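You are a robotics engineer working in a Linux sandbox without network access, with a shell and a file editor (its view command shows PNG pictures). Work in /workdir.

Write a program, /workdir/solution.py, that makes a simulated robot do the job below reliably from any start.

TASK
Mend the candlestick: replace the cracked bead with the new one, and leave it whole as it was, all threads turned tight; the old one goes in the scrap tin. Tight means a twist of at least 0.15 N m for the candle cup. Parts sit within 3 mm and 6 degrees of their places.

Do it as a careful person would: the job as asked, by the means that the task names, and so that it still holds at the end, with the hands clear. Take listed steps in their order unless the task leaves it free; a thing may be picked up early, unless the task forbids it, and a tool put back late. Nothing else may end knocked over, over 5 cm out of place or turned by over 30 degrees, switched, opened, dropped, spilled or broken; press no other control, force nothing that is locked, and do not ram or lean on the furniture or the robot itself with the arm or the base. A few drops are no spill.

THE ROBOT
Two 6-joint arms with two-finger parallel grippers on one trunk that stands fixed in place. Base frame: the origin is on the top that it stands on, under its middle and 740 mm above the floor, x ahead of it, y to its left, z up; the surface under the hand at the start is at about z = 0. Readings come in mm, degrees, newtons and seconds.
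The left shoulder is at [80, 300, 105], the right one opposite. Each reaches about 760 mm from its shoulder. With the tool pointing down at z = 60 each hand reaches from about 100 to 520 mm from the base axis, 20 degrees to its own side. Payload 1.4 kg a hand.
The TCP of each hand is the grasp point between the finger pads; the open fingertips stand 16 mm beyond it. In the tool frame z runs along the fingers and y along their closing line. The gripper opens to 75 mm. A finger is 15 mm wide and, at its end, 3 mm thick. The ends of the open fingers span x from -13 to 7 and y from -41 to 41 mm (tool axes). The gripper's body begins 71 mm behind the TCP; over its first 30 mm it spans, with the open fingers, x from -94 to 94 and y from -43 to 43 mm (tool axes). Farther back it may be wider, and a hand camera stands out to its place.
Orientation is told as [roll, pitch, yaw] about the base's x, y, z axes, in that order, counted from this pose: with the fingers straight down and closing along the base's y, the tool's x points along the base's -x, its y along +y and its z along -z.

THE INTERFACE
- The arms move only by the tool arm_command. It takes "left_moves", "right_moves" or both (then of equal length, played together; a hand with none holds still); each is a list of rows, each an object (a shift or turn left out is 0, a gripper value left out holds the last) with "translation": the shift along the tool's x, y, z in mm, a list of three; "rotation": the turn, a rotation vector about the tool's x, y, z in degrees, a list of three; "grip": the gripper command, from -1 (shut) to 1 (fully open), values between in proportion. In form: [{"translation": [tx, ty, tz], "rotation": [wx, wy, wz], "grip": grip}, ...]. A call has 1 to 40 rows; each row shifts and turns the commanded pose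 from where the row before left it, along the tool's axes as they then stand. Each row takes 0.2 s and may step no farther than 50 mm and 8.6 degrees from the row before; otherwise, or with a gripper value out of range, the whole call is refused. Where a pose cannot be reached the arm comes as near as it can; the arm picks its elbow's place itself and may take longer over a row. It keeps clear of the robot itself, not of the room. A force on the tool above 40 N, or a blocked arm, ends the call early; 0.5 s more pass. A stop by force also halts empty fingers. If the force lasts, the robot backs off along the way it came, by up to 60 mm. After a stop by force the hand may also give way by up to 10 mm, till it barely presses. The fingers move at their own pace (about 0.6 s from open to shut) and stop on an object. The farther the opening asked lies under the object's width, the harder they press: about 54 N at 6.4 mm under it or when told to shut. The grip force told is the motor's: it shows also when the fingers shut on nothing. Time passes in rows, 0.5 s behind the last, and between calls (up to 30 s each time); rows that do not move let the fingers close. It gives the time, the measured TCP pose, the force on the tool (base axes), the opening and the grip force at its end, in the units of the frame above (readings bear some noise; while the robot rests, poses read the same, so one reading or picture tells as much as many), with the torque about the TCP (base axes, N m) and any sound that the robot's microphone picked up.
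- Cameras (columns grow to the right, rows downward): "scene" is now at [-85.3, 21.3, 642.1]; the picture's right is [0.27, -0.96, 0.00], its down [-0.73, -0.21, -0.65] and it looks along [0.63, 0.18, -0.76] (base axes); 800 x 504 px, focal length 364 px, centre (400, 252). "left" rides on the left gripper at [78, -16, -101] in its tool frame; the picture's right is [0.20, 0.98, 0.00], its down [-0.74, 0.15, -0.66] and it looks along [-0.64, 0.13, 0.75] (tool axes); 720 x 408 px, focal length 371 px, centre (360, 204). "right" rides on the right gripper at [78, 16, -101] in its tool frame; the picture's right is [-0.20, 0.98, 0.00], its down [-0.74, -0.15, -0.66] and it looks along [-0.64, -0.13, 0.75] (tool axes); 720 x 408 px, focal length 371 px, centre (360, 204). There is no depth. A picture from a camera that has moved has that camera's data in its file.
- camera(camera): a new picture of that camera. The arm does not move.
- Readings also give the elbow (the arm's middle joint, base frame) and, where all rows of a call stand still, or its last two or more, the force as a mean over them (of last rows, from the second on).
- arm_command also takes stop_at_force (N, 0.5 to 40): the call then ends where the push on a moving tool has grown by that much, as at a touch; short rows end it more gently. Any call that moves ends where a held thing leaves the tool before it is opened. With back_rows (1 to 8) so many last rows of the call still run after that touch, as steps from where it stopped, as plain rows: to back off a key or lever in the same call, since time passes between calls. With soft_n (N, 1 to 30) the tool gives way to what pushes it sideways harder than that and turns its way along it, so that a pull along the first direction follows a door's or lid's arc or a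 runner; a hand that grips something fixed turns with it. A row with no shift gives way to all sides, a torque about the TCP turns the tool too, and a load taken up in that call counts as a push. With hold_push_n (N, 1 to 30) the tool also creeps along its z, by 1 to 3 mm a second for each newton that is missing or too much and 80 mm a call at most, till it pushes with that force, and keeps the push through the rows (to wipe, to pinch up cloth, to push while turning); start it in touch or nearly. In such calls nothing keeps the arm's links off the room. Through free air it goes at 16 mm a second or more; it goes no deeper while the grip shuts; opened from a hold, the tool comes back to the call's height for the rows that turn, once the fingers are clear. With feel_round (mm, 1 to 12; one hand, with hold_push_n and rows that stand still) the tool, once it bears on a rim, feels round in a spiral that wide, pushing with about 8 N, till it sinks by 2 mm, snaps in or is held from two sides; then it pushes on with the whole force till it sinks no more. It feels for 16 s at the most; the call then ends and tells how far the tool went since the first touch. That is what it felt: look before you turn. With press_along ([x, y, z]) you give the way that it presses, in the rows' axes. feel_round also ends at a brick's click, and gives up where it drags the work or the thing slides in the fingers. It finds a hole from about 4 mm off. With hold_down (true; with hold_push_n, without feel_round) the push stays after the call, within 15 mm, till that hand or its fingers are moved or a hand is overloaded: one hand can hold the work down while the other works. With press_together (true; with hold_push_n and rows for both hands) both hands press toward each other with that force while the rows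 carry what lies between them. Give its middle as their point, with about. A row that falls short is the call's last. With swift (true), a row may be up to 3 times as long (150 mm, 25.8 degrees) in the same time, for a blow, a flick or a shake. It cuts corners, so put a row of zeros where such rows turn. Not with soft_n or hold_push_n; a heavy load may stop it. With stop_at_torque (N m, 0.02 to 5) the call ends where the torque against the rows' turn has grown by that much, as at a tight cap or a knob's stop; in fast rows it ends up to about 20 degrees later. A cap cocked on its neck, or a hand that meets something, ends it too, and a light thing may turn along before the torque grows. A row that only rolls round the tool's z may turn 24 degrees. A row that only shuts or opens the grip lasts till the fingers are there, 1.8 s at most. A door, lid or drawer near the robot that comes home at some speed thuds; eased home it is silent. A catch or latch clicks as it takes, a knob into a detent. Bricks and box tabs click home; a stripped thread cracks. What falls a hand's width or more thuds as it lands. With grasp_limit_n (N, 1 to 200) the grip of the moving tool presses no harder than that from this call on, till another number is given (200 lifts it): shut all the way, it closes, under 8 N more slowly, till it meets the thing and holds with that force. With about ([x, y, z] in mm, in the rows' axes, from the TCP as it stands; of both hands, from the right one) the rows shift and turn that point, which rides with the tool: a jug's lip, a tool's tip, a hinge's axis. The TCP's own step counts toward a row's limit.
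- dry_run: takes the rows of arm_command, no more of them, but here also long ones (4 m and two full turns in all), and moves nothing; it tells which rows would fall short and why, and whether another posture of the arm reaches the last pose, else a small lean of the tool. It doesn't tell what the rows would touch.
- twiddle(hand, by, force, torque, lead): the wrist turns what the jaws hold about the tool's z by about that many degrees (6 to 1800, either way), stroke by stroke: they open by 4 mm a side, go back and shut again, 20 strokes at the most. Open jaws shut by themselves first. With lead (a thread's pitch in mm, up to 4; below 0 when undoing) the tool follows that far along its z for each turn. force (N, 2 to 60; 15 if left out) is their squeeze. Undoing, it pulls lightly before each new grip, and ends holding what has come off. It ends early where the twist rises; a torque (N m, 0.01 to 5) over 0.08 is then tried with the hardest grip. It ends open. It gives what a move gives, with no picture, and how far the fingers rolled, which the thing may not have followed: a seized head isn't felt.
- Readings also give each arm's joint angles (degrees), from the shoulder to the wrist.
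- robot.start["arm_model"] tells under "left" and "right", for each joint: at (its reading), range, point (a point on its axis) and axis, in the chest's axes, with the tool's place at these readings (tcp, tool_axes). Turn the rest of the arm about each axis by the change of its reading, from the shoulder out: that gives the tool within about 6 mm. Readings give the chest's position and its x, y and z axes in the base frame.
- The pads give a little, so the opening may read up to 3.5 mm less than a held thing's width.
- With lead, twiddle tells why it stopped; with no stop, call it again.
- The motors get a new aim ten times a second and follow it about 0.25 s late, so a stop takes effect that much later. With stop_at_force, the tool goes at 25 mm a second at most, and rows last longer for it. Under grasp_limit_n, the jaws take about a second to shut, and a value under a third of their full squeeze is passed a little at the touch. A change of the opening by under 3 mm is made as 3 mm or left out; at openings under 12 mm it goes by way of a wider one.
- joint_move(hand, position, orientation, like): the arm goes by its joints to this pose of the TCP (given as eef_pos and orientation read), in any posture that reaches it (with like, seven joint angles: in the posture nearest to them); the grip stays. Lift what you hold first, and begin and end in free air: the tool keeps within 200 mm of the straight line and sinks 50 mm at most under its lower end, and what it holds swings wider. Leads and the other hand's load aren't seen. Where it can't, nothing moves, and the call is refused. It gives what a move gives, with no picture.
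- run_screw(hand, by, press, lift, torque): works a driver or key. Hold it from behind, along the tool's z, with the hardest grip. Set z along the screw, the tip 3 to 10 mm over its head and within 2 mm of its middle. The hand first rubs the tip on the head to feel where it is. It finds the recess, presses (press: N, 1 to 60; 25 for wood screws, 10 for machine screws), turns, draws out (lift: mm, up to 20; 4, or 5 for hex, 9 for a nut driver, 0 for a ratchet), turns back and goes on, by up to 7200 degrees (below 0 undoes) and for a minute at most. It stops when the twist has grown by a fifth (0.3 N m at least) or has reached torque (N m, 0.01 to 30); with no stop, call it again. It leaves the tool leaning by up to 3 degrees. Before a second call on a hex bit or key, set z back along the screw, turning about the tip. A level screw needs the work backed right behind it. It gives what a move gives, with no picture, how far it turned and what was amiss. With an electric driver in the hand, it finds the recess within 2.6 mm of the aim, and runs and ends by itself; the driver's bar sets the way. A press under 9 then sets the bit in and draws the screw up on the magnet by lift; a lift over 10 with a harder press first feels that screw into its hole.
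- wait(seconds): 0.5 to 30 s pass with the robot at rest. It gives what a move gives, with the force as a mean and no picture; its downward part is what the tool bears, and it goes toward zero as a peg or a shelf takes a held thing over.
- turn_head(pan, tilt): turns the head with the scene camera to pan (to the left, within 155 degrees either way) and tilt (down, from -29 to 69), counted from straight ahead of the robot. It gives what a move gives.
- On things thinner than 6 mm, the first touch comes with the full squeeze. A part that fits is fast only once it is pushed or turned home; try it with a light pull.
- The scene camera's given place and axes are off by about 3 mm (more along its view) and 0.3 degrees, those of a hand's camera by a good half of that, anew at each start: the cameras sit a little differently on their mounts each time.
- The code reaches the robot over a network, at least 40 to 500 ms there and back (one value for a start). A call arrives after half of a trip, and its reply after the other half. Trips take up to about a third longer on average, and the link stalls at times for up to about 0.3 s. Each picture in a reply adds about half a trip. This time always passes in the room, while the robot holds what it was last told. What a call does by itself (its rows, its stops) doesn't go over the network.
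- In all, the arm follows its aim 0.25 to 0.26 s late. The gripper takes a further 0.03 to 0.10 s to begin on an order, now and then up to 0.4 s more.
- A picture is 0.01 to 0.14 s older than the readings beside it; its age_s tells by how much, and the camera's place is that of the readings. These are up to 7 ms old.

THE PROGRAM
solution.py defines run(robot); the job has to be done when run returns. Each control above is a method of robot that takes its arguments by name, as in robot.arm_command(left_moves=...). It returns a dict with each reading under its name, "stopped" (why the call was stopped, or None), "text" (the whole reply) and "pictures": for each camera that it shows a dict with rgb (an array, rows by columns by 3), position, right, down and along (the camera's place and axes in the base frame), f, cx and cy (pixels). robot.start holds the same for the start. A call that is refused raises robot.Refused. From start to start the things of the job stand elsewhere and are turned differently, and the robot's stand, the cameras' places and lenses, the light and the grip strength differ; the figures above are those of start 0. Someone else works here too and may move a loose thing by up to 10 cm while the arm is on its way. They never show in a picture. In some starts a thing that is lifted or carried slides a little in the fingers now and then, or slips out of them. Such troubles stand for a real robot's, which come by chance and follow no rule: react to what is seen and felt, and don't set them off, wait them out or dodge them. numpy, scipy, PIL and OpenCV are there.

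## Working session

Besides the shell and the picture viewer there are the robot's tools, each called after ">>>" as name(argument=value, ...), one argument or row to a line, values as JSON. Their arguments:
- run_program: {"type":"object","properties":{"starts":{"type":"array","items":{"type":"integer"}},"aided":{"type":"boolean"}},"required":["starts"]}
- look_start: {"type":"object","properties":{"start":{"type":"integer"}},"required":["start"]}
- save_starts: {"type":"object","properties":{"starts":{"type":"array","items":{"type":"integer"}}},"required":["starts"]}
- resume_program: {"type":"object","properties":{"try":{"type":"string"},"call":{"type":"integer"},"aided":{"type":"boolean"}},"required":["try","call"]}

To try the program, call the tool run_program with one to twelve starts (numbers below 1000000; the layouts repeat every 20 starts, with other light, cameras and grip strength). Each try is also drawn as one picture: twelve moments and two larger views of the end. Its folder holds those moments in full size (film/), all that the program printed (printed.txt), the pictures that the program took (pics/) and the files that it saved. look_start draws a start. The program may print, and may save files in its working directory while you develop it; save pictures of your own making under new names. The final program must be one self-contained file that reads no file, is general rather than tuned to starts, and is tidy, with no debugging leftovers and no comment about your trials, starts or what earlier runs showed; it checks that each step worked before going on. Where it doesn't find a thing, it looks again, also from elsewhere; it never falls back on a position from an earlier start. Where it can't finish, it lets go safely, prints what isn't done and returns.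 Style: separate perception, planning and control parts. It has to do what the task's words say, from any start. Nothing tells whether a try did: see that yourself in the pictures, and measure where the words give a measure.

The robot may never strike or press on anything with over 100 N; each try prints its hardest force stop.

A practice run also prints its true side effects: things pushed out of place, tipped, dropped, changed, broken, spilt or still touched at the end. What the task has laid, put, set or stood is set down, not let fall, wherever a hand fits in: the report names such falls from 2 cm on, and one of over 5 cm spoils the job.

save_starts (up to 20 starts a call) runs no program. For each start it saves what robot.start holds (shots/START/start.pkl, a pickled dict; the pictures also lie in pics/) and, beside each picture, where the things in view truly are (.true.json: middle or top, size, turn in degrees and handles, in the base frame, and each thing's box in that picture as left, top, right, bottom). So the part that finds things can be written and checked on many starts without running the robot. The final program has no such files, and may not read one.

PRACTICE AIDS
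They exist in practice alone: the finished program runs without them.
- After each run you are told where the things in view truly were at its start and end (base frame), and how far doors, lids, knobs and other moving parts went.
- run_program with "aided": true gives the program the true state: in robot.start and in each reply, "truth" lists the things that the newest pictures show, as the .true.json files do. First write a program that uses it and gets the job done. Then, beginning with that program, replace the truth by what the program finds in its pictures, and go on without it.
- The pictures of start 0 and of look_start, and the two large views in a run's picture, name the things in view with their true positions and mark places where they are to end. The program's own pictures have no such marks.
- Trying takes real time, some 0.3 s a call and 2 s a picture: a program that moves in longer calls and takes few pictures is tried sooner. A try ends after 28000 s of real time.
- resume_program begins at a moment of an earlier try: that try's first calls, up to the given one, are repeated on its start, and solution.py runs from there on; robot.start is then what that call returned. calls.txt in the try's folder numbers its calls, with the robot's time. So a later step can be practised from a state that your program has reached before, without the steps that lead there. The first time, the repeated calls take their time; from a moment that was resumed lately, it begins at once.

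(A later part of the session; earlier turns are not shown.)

View /tmp/sheet0.png

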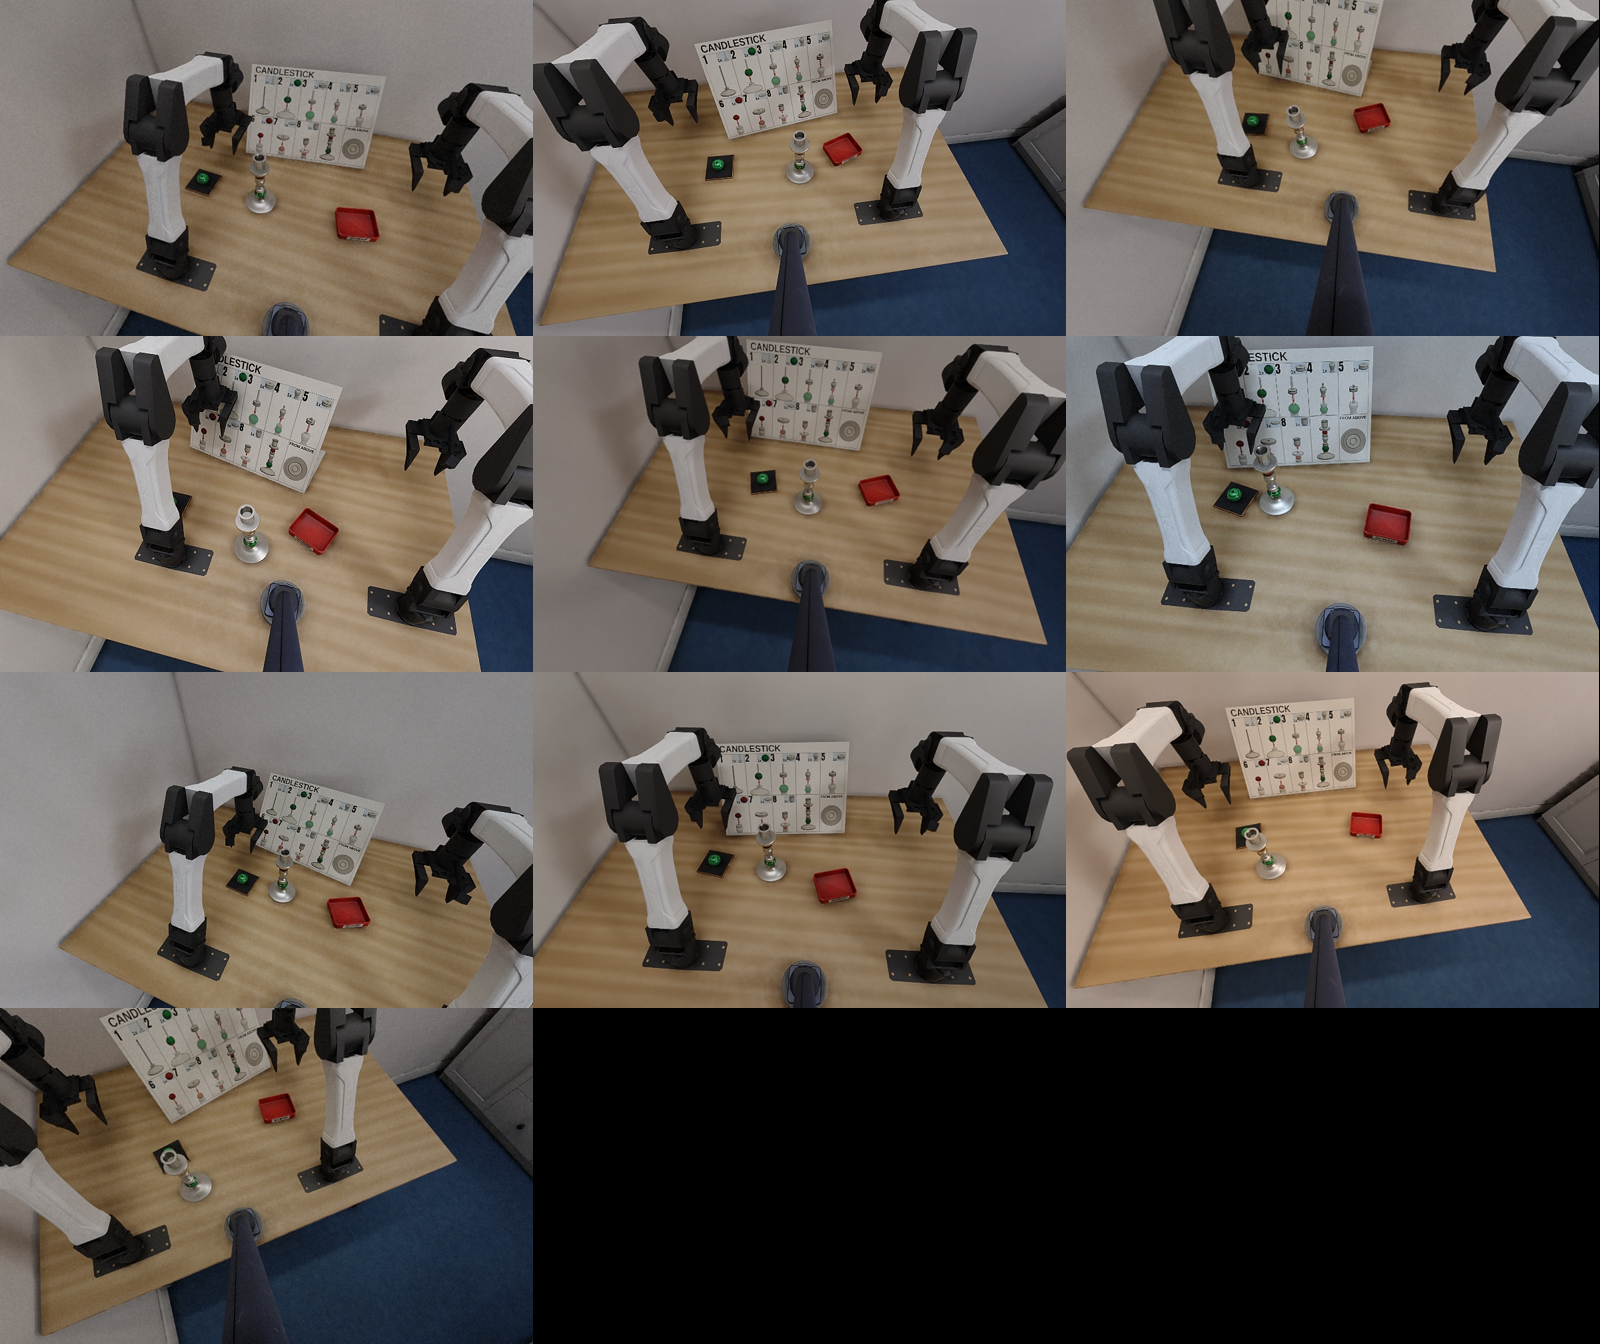

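View /tmp/sheet1.png

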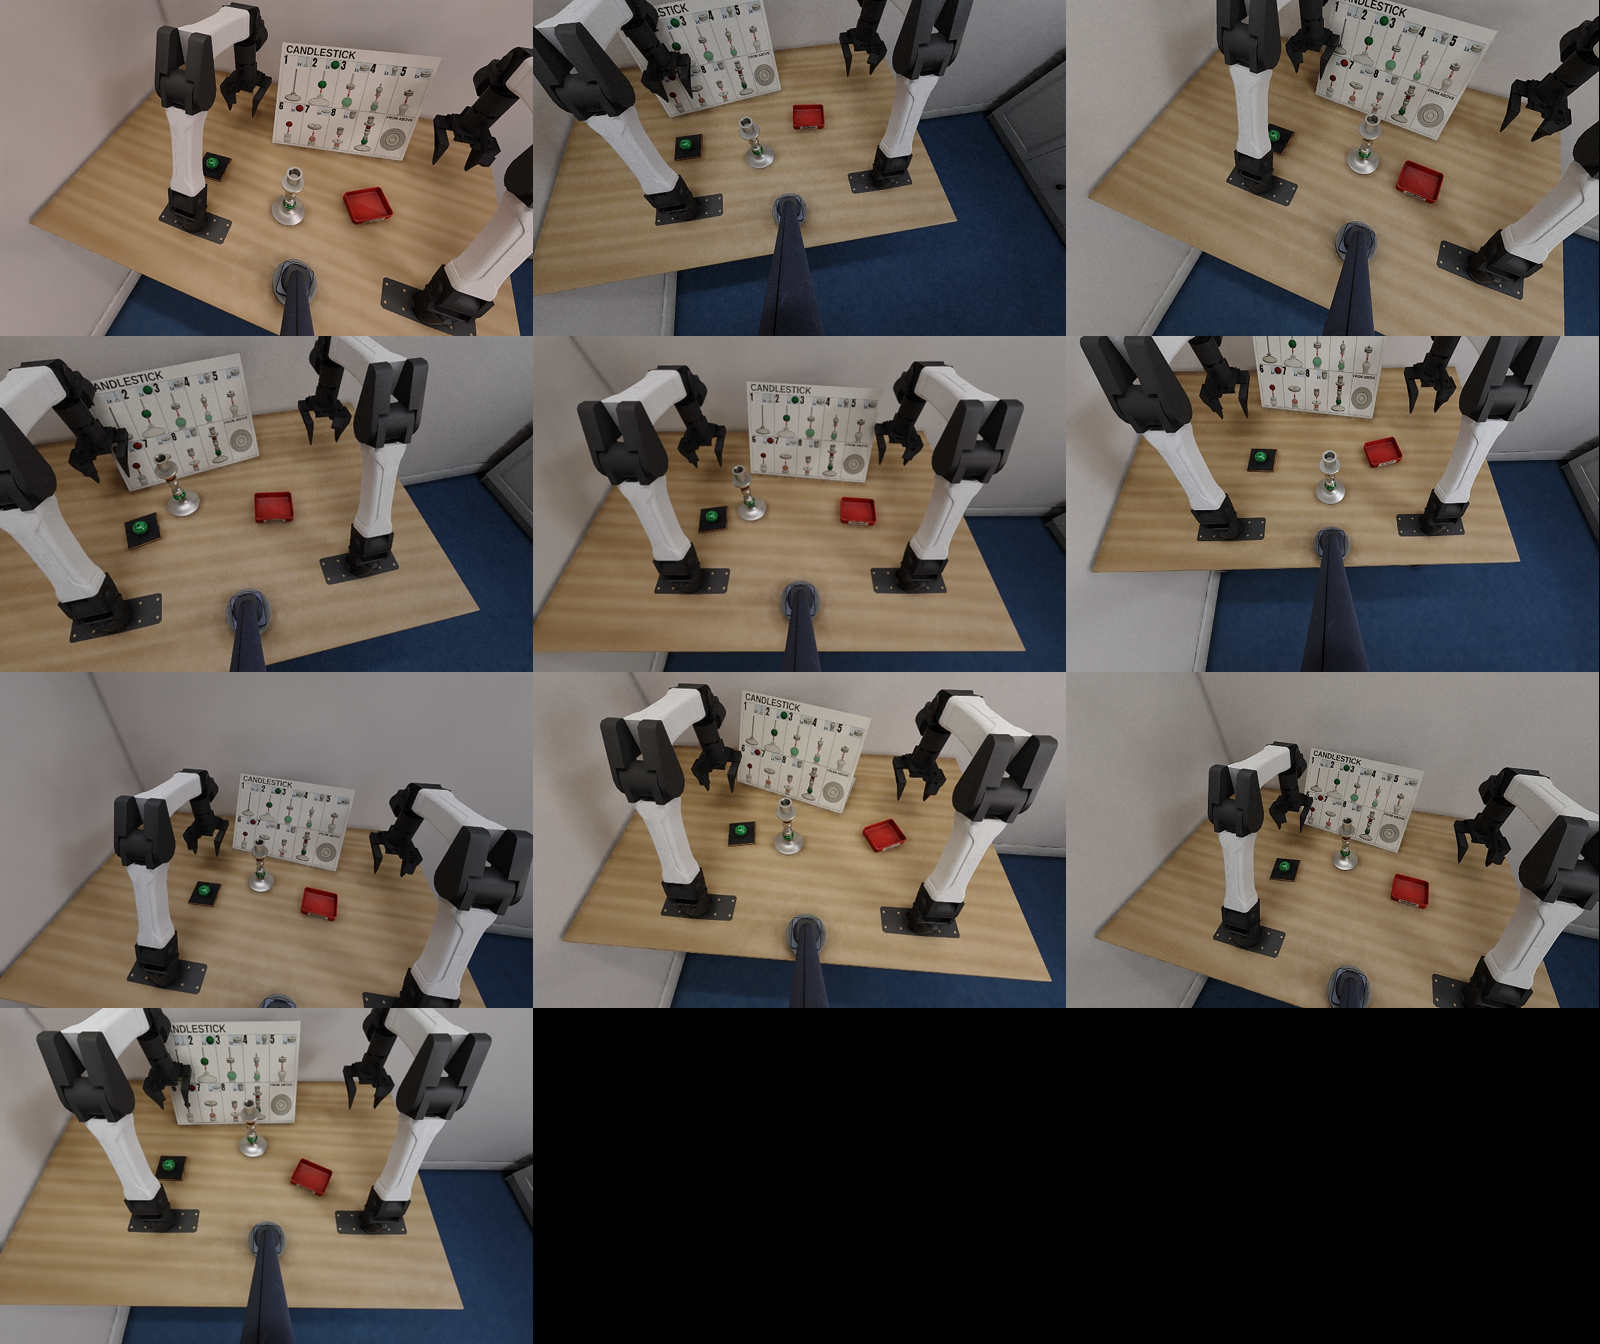

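```bash
mkdir -p /workdir/dev; cd /workdir/dev; cat > kin.py <<'EOF'
import numpy as np
from scipy.spatial.transform import Rotation as Rot
R0=np.diag([-1.,1.,-1.])
def rx(a): return Rot.from_euler('x',a,degrees=True).as_matrix()
def ry(a): return Rot.from_euler('y',a,degrees=True).as_matrix()
def rz(a): return Rot.from_euler('z',a,degrees=True).as_matrix()
def from_rpy(o): return Rot.from_euler('xyz',o,degrees=True).as_matrix()@R0
def to_rpy(R): return Rot.from_matrix(R@R0).as_euler('xyz',degrees=True)
RANGE=np.array([[-148,173],[-88,118],[2,175],[-88,88],[2,178],[-118,118]],float)
L1,L2,A2,L3,L4,OFF=264.06,252.24,13.75,73.9,166.3,44.0
def ik(side,p,R):
    s=1 if side=='left' else -1
    W=np.asarray(p,float)-R@[OFF,0,L4]
    d=W-[60,300*s,105]
    az=np.degrees(np.arctan2(d[1],d[0])); r=np.hypot(d[0],d[1])-20
    M=rz(-az)@R
    z=M[:,2]
    side_a=np.degrees(np.arcsin(np.clip(z[1],-1,1)))
    tot=np.degrees(np.arctan2(z[0],z[2]))%360
    if tot>300: tot-=360
    r5=r-L3*np.sin(np.radians(tot)); z5=d[2]-L3*np.cos(np.radians(tot))
    c=(r5**2+z5**2-L1**2-L2**2)/(2*L1*L2)
    if abs(c)>1: return None
    e=np.arccos(c)
    j2=np.degrees(np.arctan2(r5,z5)-np.arctan2(L2*np.sin(e),L1+L2*np.cos(e)))
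    j4=np.degrees(e)+A2
    j5=tot-j2-j4
    B=ry(tot)@rx(-side_a)
    N=B.T@M
    roll=np.degrees(np.arctan2(N[1,0],N[0,0]))
    return np.array([-s*az,j2,j4,j5,90+s*side_a,-s*roll])
def margin(side,p,R):
    q=ik(side,p,R)
    if q is None: return -99
    return min((q-RANGE[:,0]).min(),(RANGE[:,1]-q).min())
def tool(az,tilt,top=False):
    """fingers point toward azimuth az, tilt from straight down; camera below (default) or on top"""
    R=rz(az)@ry(-tilt)@R0
    return R@rz(180) if top else R
if __name__=='__main__':
    import pickle
    d=pickle.load(open('../shots/0/start.pkl','rb'))
    for s in('left','right'):
        print(ik(s,d[s+'_eef_pos'],from_rpy(d[s+'_orientation'])).round(1),d[s+'_joint angles'])
    for c in [(310,150),(226,-52),(127,107),(390,93),(179,0),(313,192),(193,152)]:
      for side in('left','right'):
        b=np.degrees(np.arctan2(c[1]-(300 if side=='left' else -300),c[0]-60))
        print(c,side,'bearing',round(b),'r',round(np.hypot(c[1]-(300 if side=='left' else -300),c[0]-60)))
        for top in(False,True):
          out=[]
          for tilt in(10,20,35,50,65,80):
            ok=[a for a in range(-180,180,5) if all(margin(side,[*c,z],tool(b+a,tilt,top))>3 for z in((180,205) if tilt<25 else (50,120,215)))]
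            runs=[]
            for a in ok:
                if runs and runs[-1][1]==a-5: runs[-1][1]=a
                else: runs.append([a,a])
            out.append(f'{tilt}:{runs}')
          print('   top' if top else '   bel',' '.join(out))
EOF
python3 kin.py
```

```text
[ 0.4 25.2 76.1 80.4 89.7  0.5] [0.4, 25.2, 0.0, 76.0, 80.5, 89.7, 0.5]
[ 0.5 26.2 73.5 81.9 89.6  0.6] [0.5, 26.3, 0.0, 73.5, 81.9, 89.5, 0.5]
(310, 150) left bearing -31 r 292
   bel 10:[] 20:[[-55, 55]] 35:[[-60, 60]] 50:[[-65, 65]] 65:[[-60, 60]] 80:[[-55, -35], [35, 55]]
   top 10:[] 20:[[-60, -50], [50, 60]] 35:[[-65, -45], [45, 65]] 50:[[-65, -45], [45, 65]] 65:[[-65, -45], [45, 65]] 80:[[-60, -50], [50, 60]]
(310, 150) right bearing 61 r 515
   bel 10:[] 20:[] 35:[[-10, 10]] 50:[[-50, 50]] 65:[[-60, 60]] 80:[[-65, 65]]
   top 10:[] 20:[] 35:[] 50:[[-60, -60], [60, 60]] 65:[[-65, -65], [65, 65]] 80:[[-70, -70], [70, 70]]
(226, -52) left bearing -65 r 389
   bel 10:[] 20:[[-40, 40]] 35:[[-60, 60]] 50:[[-65, 65]] 65:[[-65, 65]] 80:[[-65, 65]]
   top 10:[] 20:[[-60, -55], [55, 60]] 35:[[-65, -55], [55, 65]] 50:[[-70, -55], [55, 70]] 65:[[-70, -55], [55, 70]] 80:[[-65, -60], [60, 65]]
(226, -52) right bearing 56 r 298
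   bel 10:[] 20:[[-55, 55]] 35:[[-60, 60]] 50:[[-65, 65]] 65:[[-60, 60]] 80:[[-60, -30], [30, 60]]
   top 10:[] 20:[[-60, -50], [50, 60]] 35:[[-65, -45], [45, 65]] 50:[[-65, -45], [45, 65]] 65:[[-65, -50], [50, 65]] 80:[[-60, -55], [55, 60]]
(127, 107) left bearing -71 r 204
   bel 10:[] 20:[[-45, 45]] 35:[[-50, 50]] 50:[[-50, 50]] 65:[[-45, -20], [20, 45]] 80:[[-40, -35], [35, 40]]
   top 10:[] 20:[] 35:[[-40, -35], [35, 40]] 50:[[-40, -30], [30, 40]] 65:[[-40, -35], [35, 40]] 80:[[-35, -35], [35, 35]]
(127, 107) right bearing 81 r 412
   bel 10:[] 20:[[-25, 25]] 35:[[-55, 55]] 50:[[-65, 65]] 65:[[-65, 65]] 80:[[-65, 65]]
   top 10:[] 20:[[-55, -55], [55, 55]] 35:[[-65, -55], [55, 65]] 50:[[-70, -55], [55, 70]] 65:[[-70, -60], [60, 70]] 80:[[-65, -65], [65, 65]]
(390, 93) left bearing -32 r 390
   bel 10:[] 20:[[-40, 40]] 35:[[-60, 60]] 50:[[-65, 65]] 65:[[-65, 65]] 80:[[-65, 65]]
   top 10:[] 20:[[-60, -55], [55, 60]] 35:[[-65, -55], [55, 65]] 50:[[-70, -55], [55, 70]] 65:[[-70, -55], [55, 70]] 80:[[-65, -60], [60, 65]]
(390, 93) right bearing 50 r 513
   bel 10:[] 20:[] 35:[[-10, 10]] 50:[[-50, 50]] 65:[[-60, 60]] 80:[[-65, 65]]
   top 10:[] 20:[] 35:[] 50:[[-60, -60], [60, 60]] 65:[[-65, -60], [60, 65]] 80:[[-70, -70], [70, 70]]
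(179, 0) left bearing -68 r 323
   bel 10:[] 20:[[-55, 55]] 35:[[-60, 60]] 50:[[-65, 65]] 65:[[-65, 65]] 80:[[-60, -25], [25, 60]]
   top 10:[] 20:[[-60, -55], [55, 60]] 35:[[-65, -50], [50, 65]] 50:[[-65, -50], [50, 65]] 65:[[-65, -50], [50, 65]] 80:[[-60, -55], [55, 60]]
(179, 0) right bearing 68 r 323
   bel 10:[] 20:[[-55, 55]] 35:[[-60, 60]] 50:[[-65, 65]] 65:[[-65, 65]] 80:[[-60, -25], [25, 60]]
   top 10:[] 20:[[-60, -55], [55, 60]] 35:[[-65, -50], [50, 65]] 50:[[-65, -50], [50, 65]] 65:[[-65, -50], [50, 65]] 80:[[-60, -55], [55, 60]]
(313, 192) left bearing -23 r 275
   bel 10:[[-5, 5]] 20:[[-55, 55]] 35:[[-60, 60]] 50:[[-60, 60]] 65:[[-60, 60]] 80:[[-55, -40], [40, 55]]
   top 10:[] 20:[[-60, -50], [50, 60]] 35:[[-60, -45], [45, 60]] 50:[[-65, -45], [45, 65]] 65:[[-60, -45], [45, 60]] 80:[[-55, -50], [50, 55]]
(313, 192) right bearing 63 r 553
   bel 10:[] 20:[] 35:[] 50:[[-35, 35]] 65:[[-55, 55]] 80:[[-65, 65]]
   top 10:[] 20:[] 35:[] 50:[] 65:[[-65, -65], [65, 65]] 80:[[-70, -70], [70, 70]]
(193, 152) left bearing -48 r 199
   bel 10:[] 20:[[-45, 45]] 35:[[-50, 50]] 50:[[-50, 50]] 65:[[-45, -20], [20, 45]] 80:[[-35, -35], [35, 35]]
   top 10:[] 20:[] 35:[[-35, -35], [35, 35]] 50:[[-35, -25], [25, 35]] 65:[[-35, -35], [35, 35]] 80:[[-35, -35], [35, 35]]
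(193, 152) right bearing 74 r 471
   bel 10:[] 20:[] 35:[[-45, 45]] 50:[[-60, 60]] 65:[[-65, 65]] 80:[[-65, 65]]
   top 10:[] 20:[] 35:[[-60, -55], [55, 60]] 50:[[-65, -55], [55, 65]] 65:[[-70, -60], [60, 70]] 80:[[-70, -65], [65, 70]]
```

```bash
cd /workdir/dev; cat > base.py <<'EOF'
import time, pickle
class Arm:
    def __init__(s,robot,side,log):
        s.r=robot; s.side=side; s.log=log
        s.p=np.array(robot.start[side+'_eef_pos'],float); s.R=from_rpy(robot.start[side+'_orientation'])
    def rows(s,p,R,step=30,ang=6,grip=None):
        p=np.asarray(p,float)
        rv=Rot.from_matrix(s.R.T@R).as_rotvec(degrees=True)
        n=int(max(1,np.ceil(np.linalg.norm(p-s.p)/step),np.ceil(np.linalg.norm(rv)/ang)))
        out=[]; Rk=s.R.copy()
        for k in range(n):
            row={'translation':(Rk.T@(p-s.p)/n).tolist(),'rotation':(rv/n).tolist()}
            if grip is not None: row['grip']=grip
            out.append(row); Rk=Rk@Rot.from_rotvec(rv/n,degrees=True).as_matrix()
        s.p=p; s.R=R
        return out
    def go(s,p,R=None,step=30,ang=6,grip=None,**kw):
        R=s.R if R is None else R
        t=time.time()
        r=s.r.arm_command(**{s.side+'_moves':s.rows(p,R,step,ang,grip)},**kw)
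        s.rep(r,time.time()-t); return r
    def rep(s,r,dt=0):
        s.log.append(r)
        m=np.array(r[s.side+'_eef_pos']); Rm=from_rpy(r[s.side+'_orientation'])
        print(len(s.log),s.side,'t',r['time'],'cmd',s.p.round(1),'err',(m-s.p).round(1),Rot.from_matrix(Rm@s.R.T).as_rotvec(degrees=True).round(1),'F',r[s.side+'_wrist_force'],r[s.side+'_wrist_torque'],'w',r[s.side+'_grip_width'],r[s.side+'_finger_force'],r['stopped'],list(r.get('pictures',{})),round(dt,1))
def thing(r,name):
    return [t for t in (r['truth']['things'] if isinstance(r['truth'],dict) else r['truth']) if t['name']==name]
EOF
cat > mk.sh <<'EOF'
#!/bin/bash
cd /workdir/dev
(sed '/^if __name__/,$d' kin.py; cat base.py; cat $1) > ../solution.py
EOF
chmod +x mk.sh
cat > e1.py <<'EOF'
def run(robot):
    log=[]
    L=Arm(robot,'left',log); Rr=Arm(robot,'right',log)
    print(robot.start['truth'])
    c=np.array([310,150,0.])
    r=L.go(L.p+[0,0,30]); print(r['text'])
    L.go(L.p+[0,0,0]); L.go(L.p+[0,0,1]);L.go(L.p+[0,0,1]);L.go(L.p+[0,0,-2])
    Rr.go([330,-200,200],tool(40,45))
    Rr.go([400,0,200],tool(10,50))
    Rr.go([330,-100,200],tool(60,50))
    u=np.array([np.cos(np.radians(61)),np.sin(np.radians(61)),0])
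    Rr.go(c-u*100+[0,0,200],tool(61,30))
    Rr.go(c-u*70+[0,0,130],tool(61,40))
    Rr.go(c-u*70+[0,0,80],tool(61,40))
    r=Rr.go([280,0,150],tool(70,45))
    L.go([330,290,200],tool(-10,30))
    r=robot.camera(camera='right'); print(r['text'])
    pickle.dump(log,open('log.pkl','wb'))
EOF
./mk.sh e1.py
```

```text
(no output)
```

>>> run_program(
  starts=[0],
  aided=true,
)

```text
start 0: the program ran to its end; ended at 20 s after 14 calls; force stops 0; side effects: none; picture: runs/002_start0/film.png
truly, at the start (base frame, mm): candlestick foot middle [310.0, 150.0, 85.0], turned -117.0 degrees; new bead middle [328.0, 350.0, 22.0], turned -95.0 degrees; silver collar middle [310.0, 150.0, 70.0], turned -117.0 degrees; silver baluster middle [310.0, 150.0, 96.0], turned -117.0 degrees; silver collar middle [310.0, 150.0, 122.0], turned -117.0 degrees; drip pan middle [310.0, 150.0, 155.0], turned -117.0 degrees; candle cup middle [310.0, 150.0, 180.0], turned -117.0 degrees; cracked bead middle [310.0, 150.0, 50.0], turned -117.0 degrees; stick tin top [304.0, -136.0, 4.0], turned -80.0 degrees; black bead pad middle [328.0, 350.0, 4.0], turned -95.0 degrees; scrap tin middle [304.0, -136.0, 14.0], turned -80.0 degrees; candlestick leaflet middle [611.0, 62.0, 133.0], turned -85.0 degrees
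truly, at the end (base frame, mm): candlestick foot middle [310.0, 150.0, 85.0], turned -117.0 degrees; new bead middle [328.0, 350.0, 22.0], turned -95.0 degrees; silver collar middle [310.0, 150.0, 70.0], turned -117.0 degrees; silver baluster middle [310.0, 150.0, 96.0], turned -117.0 degrees; silver collar middle [310.0, 150.0, 122.0], turned -117.0 degrees; jasper bead middle [310.0, 150.0, 138.0], turned -117.0 degrees; drip pan middle [310.0, 150.0, 155.0], turned -117.0 degrees; candle cup middle [310.0, 150.0, 180.0], turned -117.0 degrees; cracked bead middle [310.0, 150.0, 50.0], turned -117.0 degrees; stick tin top [304.0, -136.0, 4.0], turned -80.0 degrees; scrap tin middle [304.0, -136.0, 14.0], turned -80.0 degrees; black bead pad middle [328.0, 350.0, 4.0], turned -95.0 degrees; candlestick leaflet middle [611.0, 62.0, 133.0], turned -85.0 degrees
0. ] F [-2.4, -0.3, -1.3] [0.01, 0.0, -0.02] w 74.9 0.1 None [] 0.3
time: 0.8
left_eef_pos: [391.9, 295.6, 146.3]
left_orientation: [-0.3, 1.5, 0.1]
left_wrist_force: [-2.4, -0.3, -1.3]
left_wrist_torque: [0.01, 0.0, -0.02]
left_grip_width: 74.9
left_finger_force: 0.1
left_joint angles: [0.5, 25.4, 0.0, 68.8, 87.3, 89.7, 0.6]
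left_elbow: [192.9, 298.9, 343.9]
right_eef_pos: [397.7, -295.2, 120.6]
right_orientation: [0.5, 1.6, 0.0]
right_wrist_force: [-0.7, 0.4, 0.2]
right_wrist_torque: [-0.01, 0.0, 0.02]
right_grip_width: 74.9
right_finger_force: 0.0
right_joint angles: [0.5, 26.3, 0.0, 73.5, 81.9, 89.5, 0.5]
right_elbow: [197.0, -298.9, 341.9]
left joints allow a turn about the tool's z of: [120.0, -120.0]
chest position: [-0.0, -0.1, 105.0]
chest axes: [[1.0, 0.0, 0.0], [0.0, 1.0, 0.0], [0.0, 0.0, 1.0]]
head pan, tilt: [16.0, 49.3]
2 left t 1.7 cmd [393.2 296.4 146.2] err [-1.3 -0.8  0.1] [ 0.  -0.2  0. ] F [-1.7, -0.2, -0.6] [-0.01, -0.06, -0.01] w 74.9 0.0 None [] 0.3
3 left t 2.5 cmd [393.2 296.4 147.2] err [-2.  -0.3  0. ] [ 0.  -0.1 -0. ] F [-3.3, 0.5, -1.1] [0.02, -0.03, 0.0] w 74.9 0.1 None [] 0.3
4 left t 3.4 cmd [393.2 296.4 148.2] err [-1.9 -0.3 -0.9] [ 0.  -0.1 -0. ] F [-2.0, -0.2, -1.5] [0.01, -0.05, 0.02] w 74.9 0.1 None [] 0.3
5 left t 4.2 cmd [393.2 296.4 146.2] err [-1.8 -0.3  1. ] [ 0.  -0.2  0. ] F [-1.7, 0.0, -0.8] [-0.01, -0.02, 0.01] w 74.9 0.1 None [] 0.2
6 right t 7.1 cmd [ 330. -200.  200.] err [ 0.4 -2.1 -0.4] [-0.1  0.6 -0.5] F [1.8, -0.4, 1.6] [0.0, 0.09, 0.01] w 74.9 0.0 None [] 0.6
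7 right t 9.3 cmd [400.   0. 200.] err [-1.6 -2.9  1.7] [ 0.6 -0.1  0.4] F [-1.1, -3.2, -0.9] [0.03, 0.0, 0.02] w 74.9 0.1 None [] 0.8
8 right t 11.8 cmd [ 330. -100.  200.] err [0.9 1.7 0.9] [ 0.2 -0.6 -0.2] F [0.5, 1.1, 1.3] [-0.03, -0.04, -0.02] w 74.9 0.0 None [] 0.6
9 right t 13.8 cmd [261.5  62.5 200. ] err [-0.8 -0.9 -0.2] [ 0.5 -0.2  0.2] F [-1.5, -4.6, -3.0] [0.09, 0.0, 0.06] w 74.9 0.1 None [] 0.5
10 right t 15.1 cmd [276.1  88.8 130. ] err [ 0.1  0.5 -2.2] [-0.3  0.3 -0.1] F [1.3, 2.7, -0.2] [-0.04, 0.02, -0.01] w 74.9 0.1 None [] 0.4
11 right t 16.1 cmd [276.1  88.8  80. ] err [0.  1.6 7.4] [ 0.8 -0.4 -0.1] F [-0.3, 0.5, 1.2] [-0.01, 0.02, -0.01] w 74.9 0.0 None [] 0.3
12 right t 17.6 cmd [280.   0. 150.] err [1.7 3.6 1.6] [-0.1 -0.3 -0.1] F [0.4, 1.1, -1.2] [0.06, -0.05, -0.01] w 74.9 0.1 None [] 0.4
13 left t 19.4 cmd [330. 290. 200.] err [0.3 1.3 0.2] [0.1 0.1 0.3] F [0.9, -0.3, 1.2] [-0.01, 0.02, -0.03] w 74.9 0.1 None [] 0.5
taken
```

```bash
cd /workdir; ls -R runs/002_start0 | head -40; cat runs/002_start0/calls.txt | cut -c1-200 | head -5; head -c 600 runs/002_start0/printed.txt; cd dev; cat > e1.py <<'EOF'
def run(robot):
    log=[]
    L=Arm(robot,'left',log); Rr=Arm(robot,'right',log)
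    def pic(c):
        t=time.time(); r=robot.camera(camera=c); log.append(r); print('pic',c,time.time()-t,list(r))
    c=np.array([310,150,0.])
    L.go(L.p+[0,0,30])
    Rr.go([330,-200,200],tool(40,45))
    Rr.go([400,0,200],tool(10,50)); pic('right')
    Rr.go([330,-100,200],tool(60,50))
    u=np.array([np.cos(np.radians(61)),np.sin(np.radians(61)),0])
    Rr.go(c-u*100+[0,0,200],tool(61,30)); pic('right')
    Rr.go(c-u*35+[0,0,135],tool(61,45)); pic('right')
    Rr.go(c-u*35+[0,0,75],tool(61,45)); pic('right')
    Rr.go(c-u*100+[0,0,75],tool(61,45))
    r=Rr.go([280,-100,150],tool(50,45))
    L.go([330,290,250],tool(-10,40))
    L.go([400,100,280],tool(-80,40))
    Rr.go([350,-100,150],tool(0,20)); pic('left'); pic('scene')
    Rr.go([350,-100,150],tool(80,20)); pic('left'); pic('scene')
    pickle.dump(log,open('log.pkl','wb'))
EOF
./mk.sh e1.py
```

```text
runs/002_start0:
calls.txt
film
film.png
log.pkl
pics
printed.txt
solution.py

runs/002_start0/film:
00_0s.png
01_0s.png
02_7s.png
03_7s.png
04_7s.png
05_14s.png
06_14s.png
07_19s.png
08_19s.png
09_19s.png
10_20s.png
11_20s.png

runs/002_start0/pics:
000_left.json
000_left.png
000_right.json
000_right.png
000_scene.json
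000_scene.png
017_right.json
017_right.png
1 0.8 s arm_command
2 1.7 s arm_command
3 2.5 s arm_command
4 3.4 s arm_command
5 4.2 s arm_command
[{'name': 'candlestick foot', 'centre': [310.0, 150.0, 85.0], 'size': [94.0, 94.0, 170.0], 'yaw': -117.0, 'tilt': 0, 'foot_top_z': [0.0, 170.0]}, {'name': 'new bead', 'centre': [328.0, 350.0, 22.0], 'size': [36.0, 36.0, 28.0], 'yaw': -95.0, 'tilt': 0, 'foot_top_z': [8.0, 36.0]}, {'name': 'silver collar', 'centre': [310.0, 150.0, 70.0], 'size': [28.0, 28.0, 12.0], 'yaw': -117.0, 'tilt': 0, 'foot_top_z': [64.0, 76.0]}, {'name': 'silver baluster', 'centre': [310.0, 150.0, 96.0], 'size': [30.0, 30.0, 40.0], 'yaw': -117.0, 'tilt': 0, 'foot_top_z': [76.0, 116.0]}, {'name': 'silver collar', 'centre':
```

>>> run_program(
  starts=[0],
  aided=true,
)

```text
start 0: the program ran to its end; ended at 29 s after 21 calls; force stops 0; side effects: none; picture: runs/003_start0/film.png
truly, at the start (base frame, mm): candlestick foot middle [310.0, 150.0, 85.0], turned -117.0 degrees; new bead middle [328.0, 350.0, 22.0], turned -95.0 degrees; silver collar middle [310.0, 150.0, 70.0], turned -117.0 degrees; silver baluster middle [310.0, 150.0, 96.0], turned -117.0 degrees; silver collar middle [310.0, 150.0, 122.0], turned -117.0 degrees; drip pan middle [310.0, 150.0, 155.0], turned -117.0 degrees; candle cup middle [310.0, 150.0, 180.0], turned -117.0 degrees; cracked bead middle [310.0, 150.0, 50.0], turned -117.0 degrees; stick tin top [304.0, -136.0, 4.0], turned -80.0 degrees; black bead pad middle [328.0, 350.0, 4.0], turned -95.0 degrees; scrap tin middle [304.0, -136.0, 14.0], turned -80.0 degrees; candlestick leaflet middle [611.0, 62.0, 133.0], turned -85.0 degrees
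truly, at the end (base frame, mm): candlestick foot middle [310.0, 150.0, 85.0], turned -117.0 degrees; new bead middle [328.0, 350.0, 22.0], turned -95.0 degrees; silver collar middle [310.0, 150.0, 70.0], turned -117.0 degrees; silver baluster middle [310.0, 150.0, 96.0], turned -117.0 degrees; silver collar middle [310.0, 150.0, 122.0], turned -117.0 degrees; jasper bead middle [310.0, 150.0, 138.0], turned -117.0 degrees; drip pan middle [310.0, 150.0, 155.0], turned -117.0 degrees; candle cup middle [310.0, 150.0, 180.0], turned -117.0 degrees; cracked bead middle [310.0, 150.0, 50.0], turned -117.0 degrees; stick tin top [304.0, -136.0, 4.0], turned -80.0 degrees; scrap tin middle [304.0, -136.0, 14.0], turned -80.0 degrees; candlestick leaflet middle [611.0, 62.0, 133.0], turned -85.0 degrees; black bead pad middle [328.0, 350.0, 4.0], turned -95.0 degrees
1 left t 0.9 cmd [393.2 296.4 146.2] err [-1.2 -0.8  0.5] [ 0.  -0.2  0. ] F [-2.4, -0.3, -1.2] [0.01, 0.0, -0.02] w 74.9 0.1 None [] 0.3
2 right t 3.7 cmd [ 330. -200.  200.] err [-0.3 -2.3  0.3] [-0.1  0.3 -0.7] F [-0.1, -0.5, -0.2] [0.01, 0.02, -0.04] w 74.9 0.0 None [] 0.8
3 right t 6.0 cmd [400.   0. 200.] err [-0.5 -2.2  1.7] [ 0.4 -0.1  0.3] F [-0.9, -3.1, -2.6] [0.04, 0.01, 0.0] w 74.9 0.1 None [] 0.7
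pic right 0.5452265739440918 ['stopped', 'text', 'taken', 'truth', 'pictures']
5 right t 8.6 cmd [ 330. -100.  200.] err [2.9 2.  3.6] [ 0.1 -0.6 -0.3] F [1.9, 1.7, 1.8] [0.04, -0.07, -0.05] w 74.9 0.2 None [] 0.8
6 right t 10.6 cmd [261.5  62.5 200. ] err [-0.5 -0.5  1.8] [ 0.4 -0.2  0.1] F [-1.2, -4.3, -2.9] [0.05, 0.01, -0.01] w 74.9 0.1 None [] 0.6
pic right 0.4645211696624756 ['stopped', 'text', 'taken', 'truth', 'pictures']
8 right t 12.2 cmd [293.  119.4 135. ] err [-0.5  1.4  6.8] [ 0.6 -0.3 -0.2] F [0.6, -0.1, 1.0] [-0.05, 0.03, 0.03] w 74.9 0.1 None [] 0.4
pic right 0.46718883514404297 ['stopped', 'text', 'taken', 'truth', 'pictures']
10 right t 13.5 cmd [293.  119.4  75. ] err [ 0.3  2.6 10.1] [ 0.7 -0.3 -0.2] F [1.7, 0.7, 1.5] [-0.04, 0.07, -0.01] w 74.9 0.1 None [] 0.5
pic right 0.37119269371032715 ['stopped', 'text', 'taken', 'truth', 'pictures']
12 right t 15.1 cmd [261.5  62.5  75. ] err [-0.4  1.4 -2.3] [-0.5  0.4 -0.2] F [2.0, 3.0, 0.3] [-0.07, 0.02, 0.0] w 74.9 0.0 None [] 0.6
13 right t 16.9 cmd [ 280. -100.  150.] err [ 1.1  1.1 -3.1] [-0.3 -0.2 -0.2] F [0.0, 0.5, -0.8] [0.01, 0.0, -0.06] w 74.9 0.0 None [] 0.7
14 left t 19.2 cmd [330. 290. 250.] err [ 0.2 -0.1  0.9] [0.3 0.5 0.3] F [0.0, -0.3, 1.0] [0.06, -0.02, 0.04] w 74.9 0.1 None [] 0.8
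15 left t 22.2 cmd [400. 100. 280.] err [-2.1  6.7 -0.8] [ 0.1 -0.6  2.2] F [-3.5, 0.5, -3.7] [-0.01, -0.03, 0.0] w 74.9 0.1 None [] 1.0
16 right t 24.9 cmd [ 350. -100.  150.] err [-2.6  1.   0.7] [0.6 0.  0.5] F [-1.3, -2.2, -0.5] [0.0, -0.01, -0.01] w 74.9 0.1 None [] 0.7
pic left 0.6829228401184082 ['stopped', 'text', 'taken', 'truth', 'pictures']
pic scene 0.47836971282958984 ['stopped', 'text', 'taken', 'truth', 'pictures']
19 right t 28.8 cmd [ 350. -100.  150.] err [-0.5  0.1  0.7] [ 0.  -0.4 -0.1] F [-2.8, -0.5, -1.4] [0.0, -0.05, -0.05] w 74.9 0.1 None [] 0.9
pic left 0.37714195251464844 ['stopped', 'text', 'taken', 'truth', 'pictures']
pic scene 0.4642026424407959 ['stopped', 'text', 'taken', 'truth', 'pictures']
```

```bash
cd /workdir; ls runs/003_start0/pics/*.png; cat > dev/sheet.py <<'EOF'
import sys
from PIL import Image
def sheet(files,out,cols=2,scale=1.0,crop=None):
    ims=[Image.open(f).convert('RGB') if isinstance(f,str) else Image.fromarray(f) for f in files]
    if crop: ims=[i.crop(crop) for i in ims]
    ims=[i.resize((int(i.width*scale),int(i.height*scale)),Image.LANCZOS) for i in ims]
    w=max(i.width for i in ims);h=max(i.height for i in ims)
    W=Image.new('RGB',(w*cols,h*((len(ims)+cols-1)//cols)))
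    for k,i in enumerate(ims): W.paste(i,((k%cols)*w,(k//cols)*h))
    W.save(out)
if __name__=='__main__':
    sheet(sys.argv[4:],sys.argv[1],int(sys.argv[2]),float(sys.argv[3]))
EOF
python3 dev/sheet.py /tmp/a.png 2 1 $(ls runs/003_start0/pics/*.png | grep -v 000_ | grep -v scene)
```

```text
runs/003_start0/pics/000_left.png
runs/003_start0/pics/000_right.png
runs/003_start0/pics/000_scene.png
runs/003_start0/pics/005_right.png
runs/003_start0/pics/008_right.png
runs/003_start0/pics/011_right.png
runs/003_start0/pics/013_right.png
runs/003_start0/pics/021_left.png
runs/003_start0/pics/022_scene.png
runs/003_start0/pics/024_left.png
runs/003_start0/pics/025_scene.png
```

View /tmp/a.png

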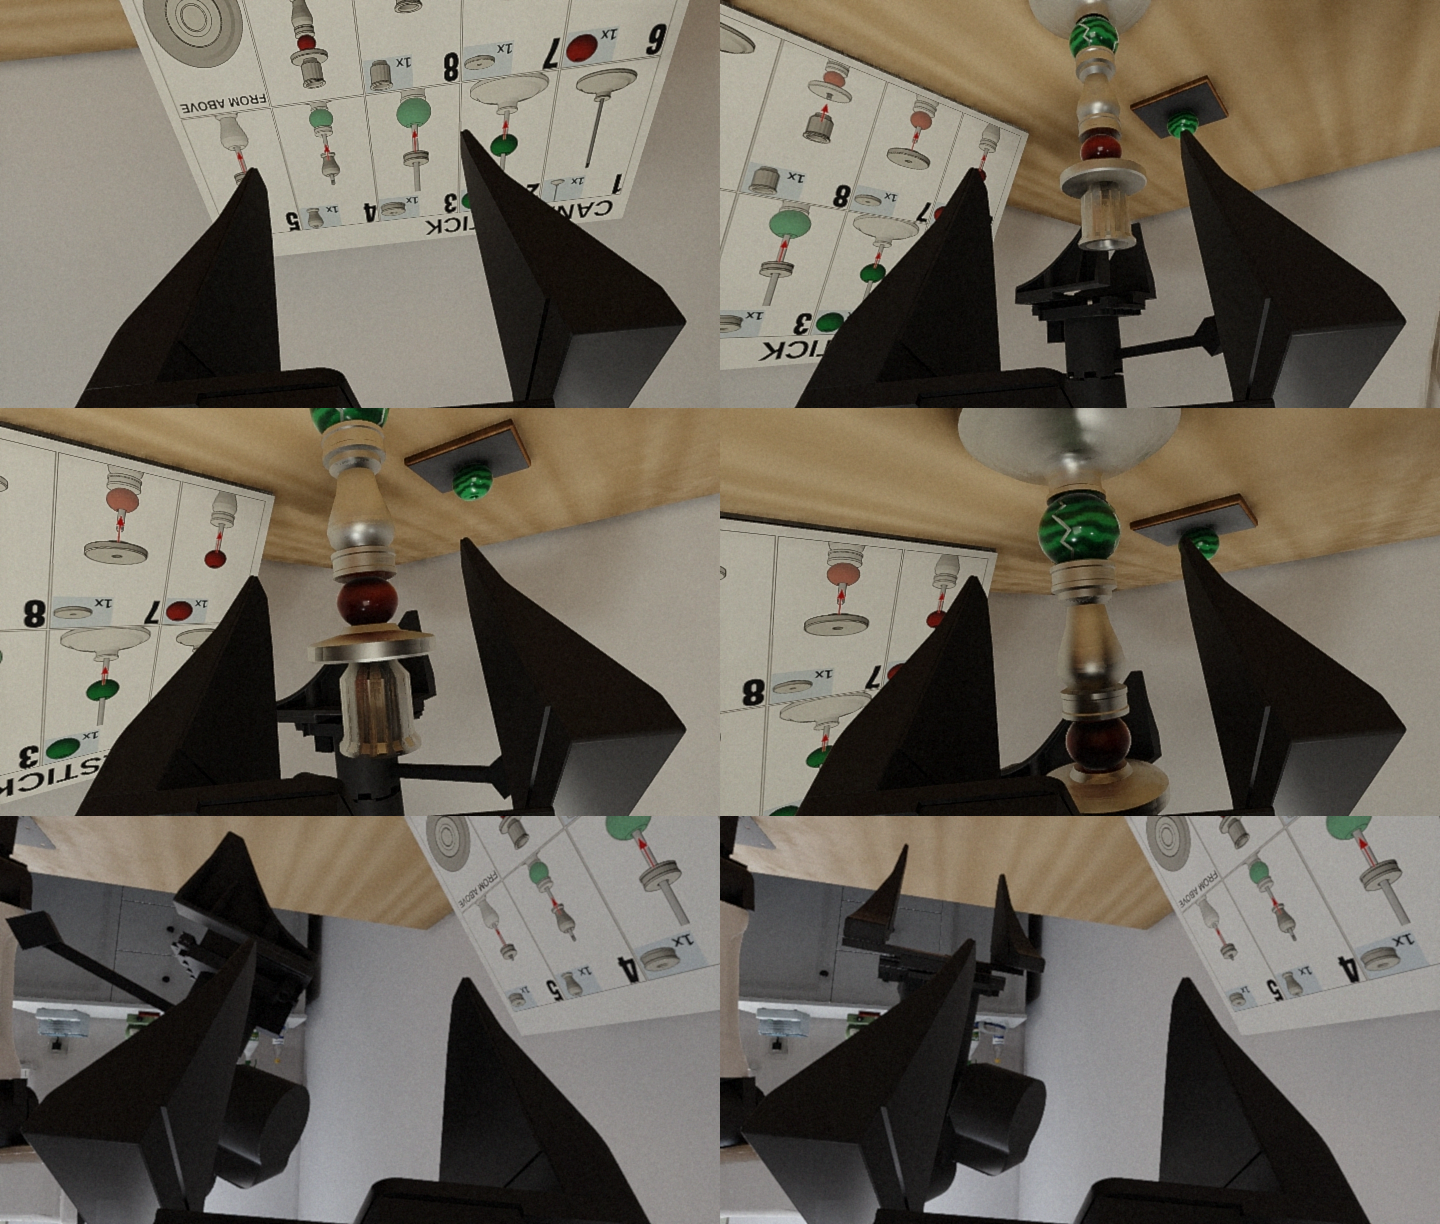

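```bash
cd /workdir; python3 -c "
from PIL import Image
a=Image.open('runs/003_start0/pics/011_right.png').crop((270,0,470,408)).rotate(180).resize((500,1020),Image.LANCZOS)
b=Image.open('runs/003_start0/pics/013_right.png').crop((230,0,470,408)).rotate(180).resize((600,1020),Image.LANCZOS)
c=Image.open('runs/003_start0/pics/008_right.png').crop((310,0,450,272)).rotate(180).resize((525,1020),Image.LANCZOS)
W=Image.new('RGB',(1625,1020));W.paste(a,(0,0));W.paste(b,(500,0));W.paste(c,(1100,0));W.save('/tmp/a.png')
print(Image.open('runs/003_start0/film.png').size,Image.open('runs/003_start0/film/00_0s.png').size)
"
```

```text
(1280, 1000) (640, 400)
```

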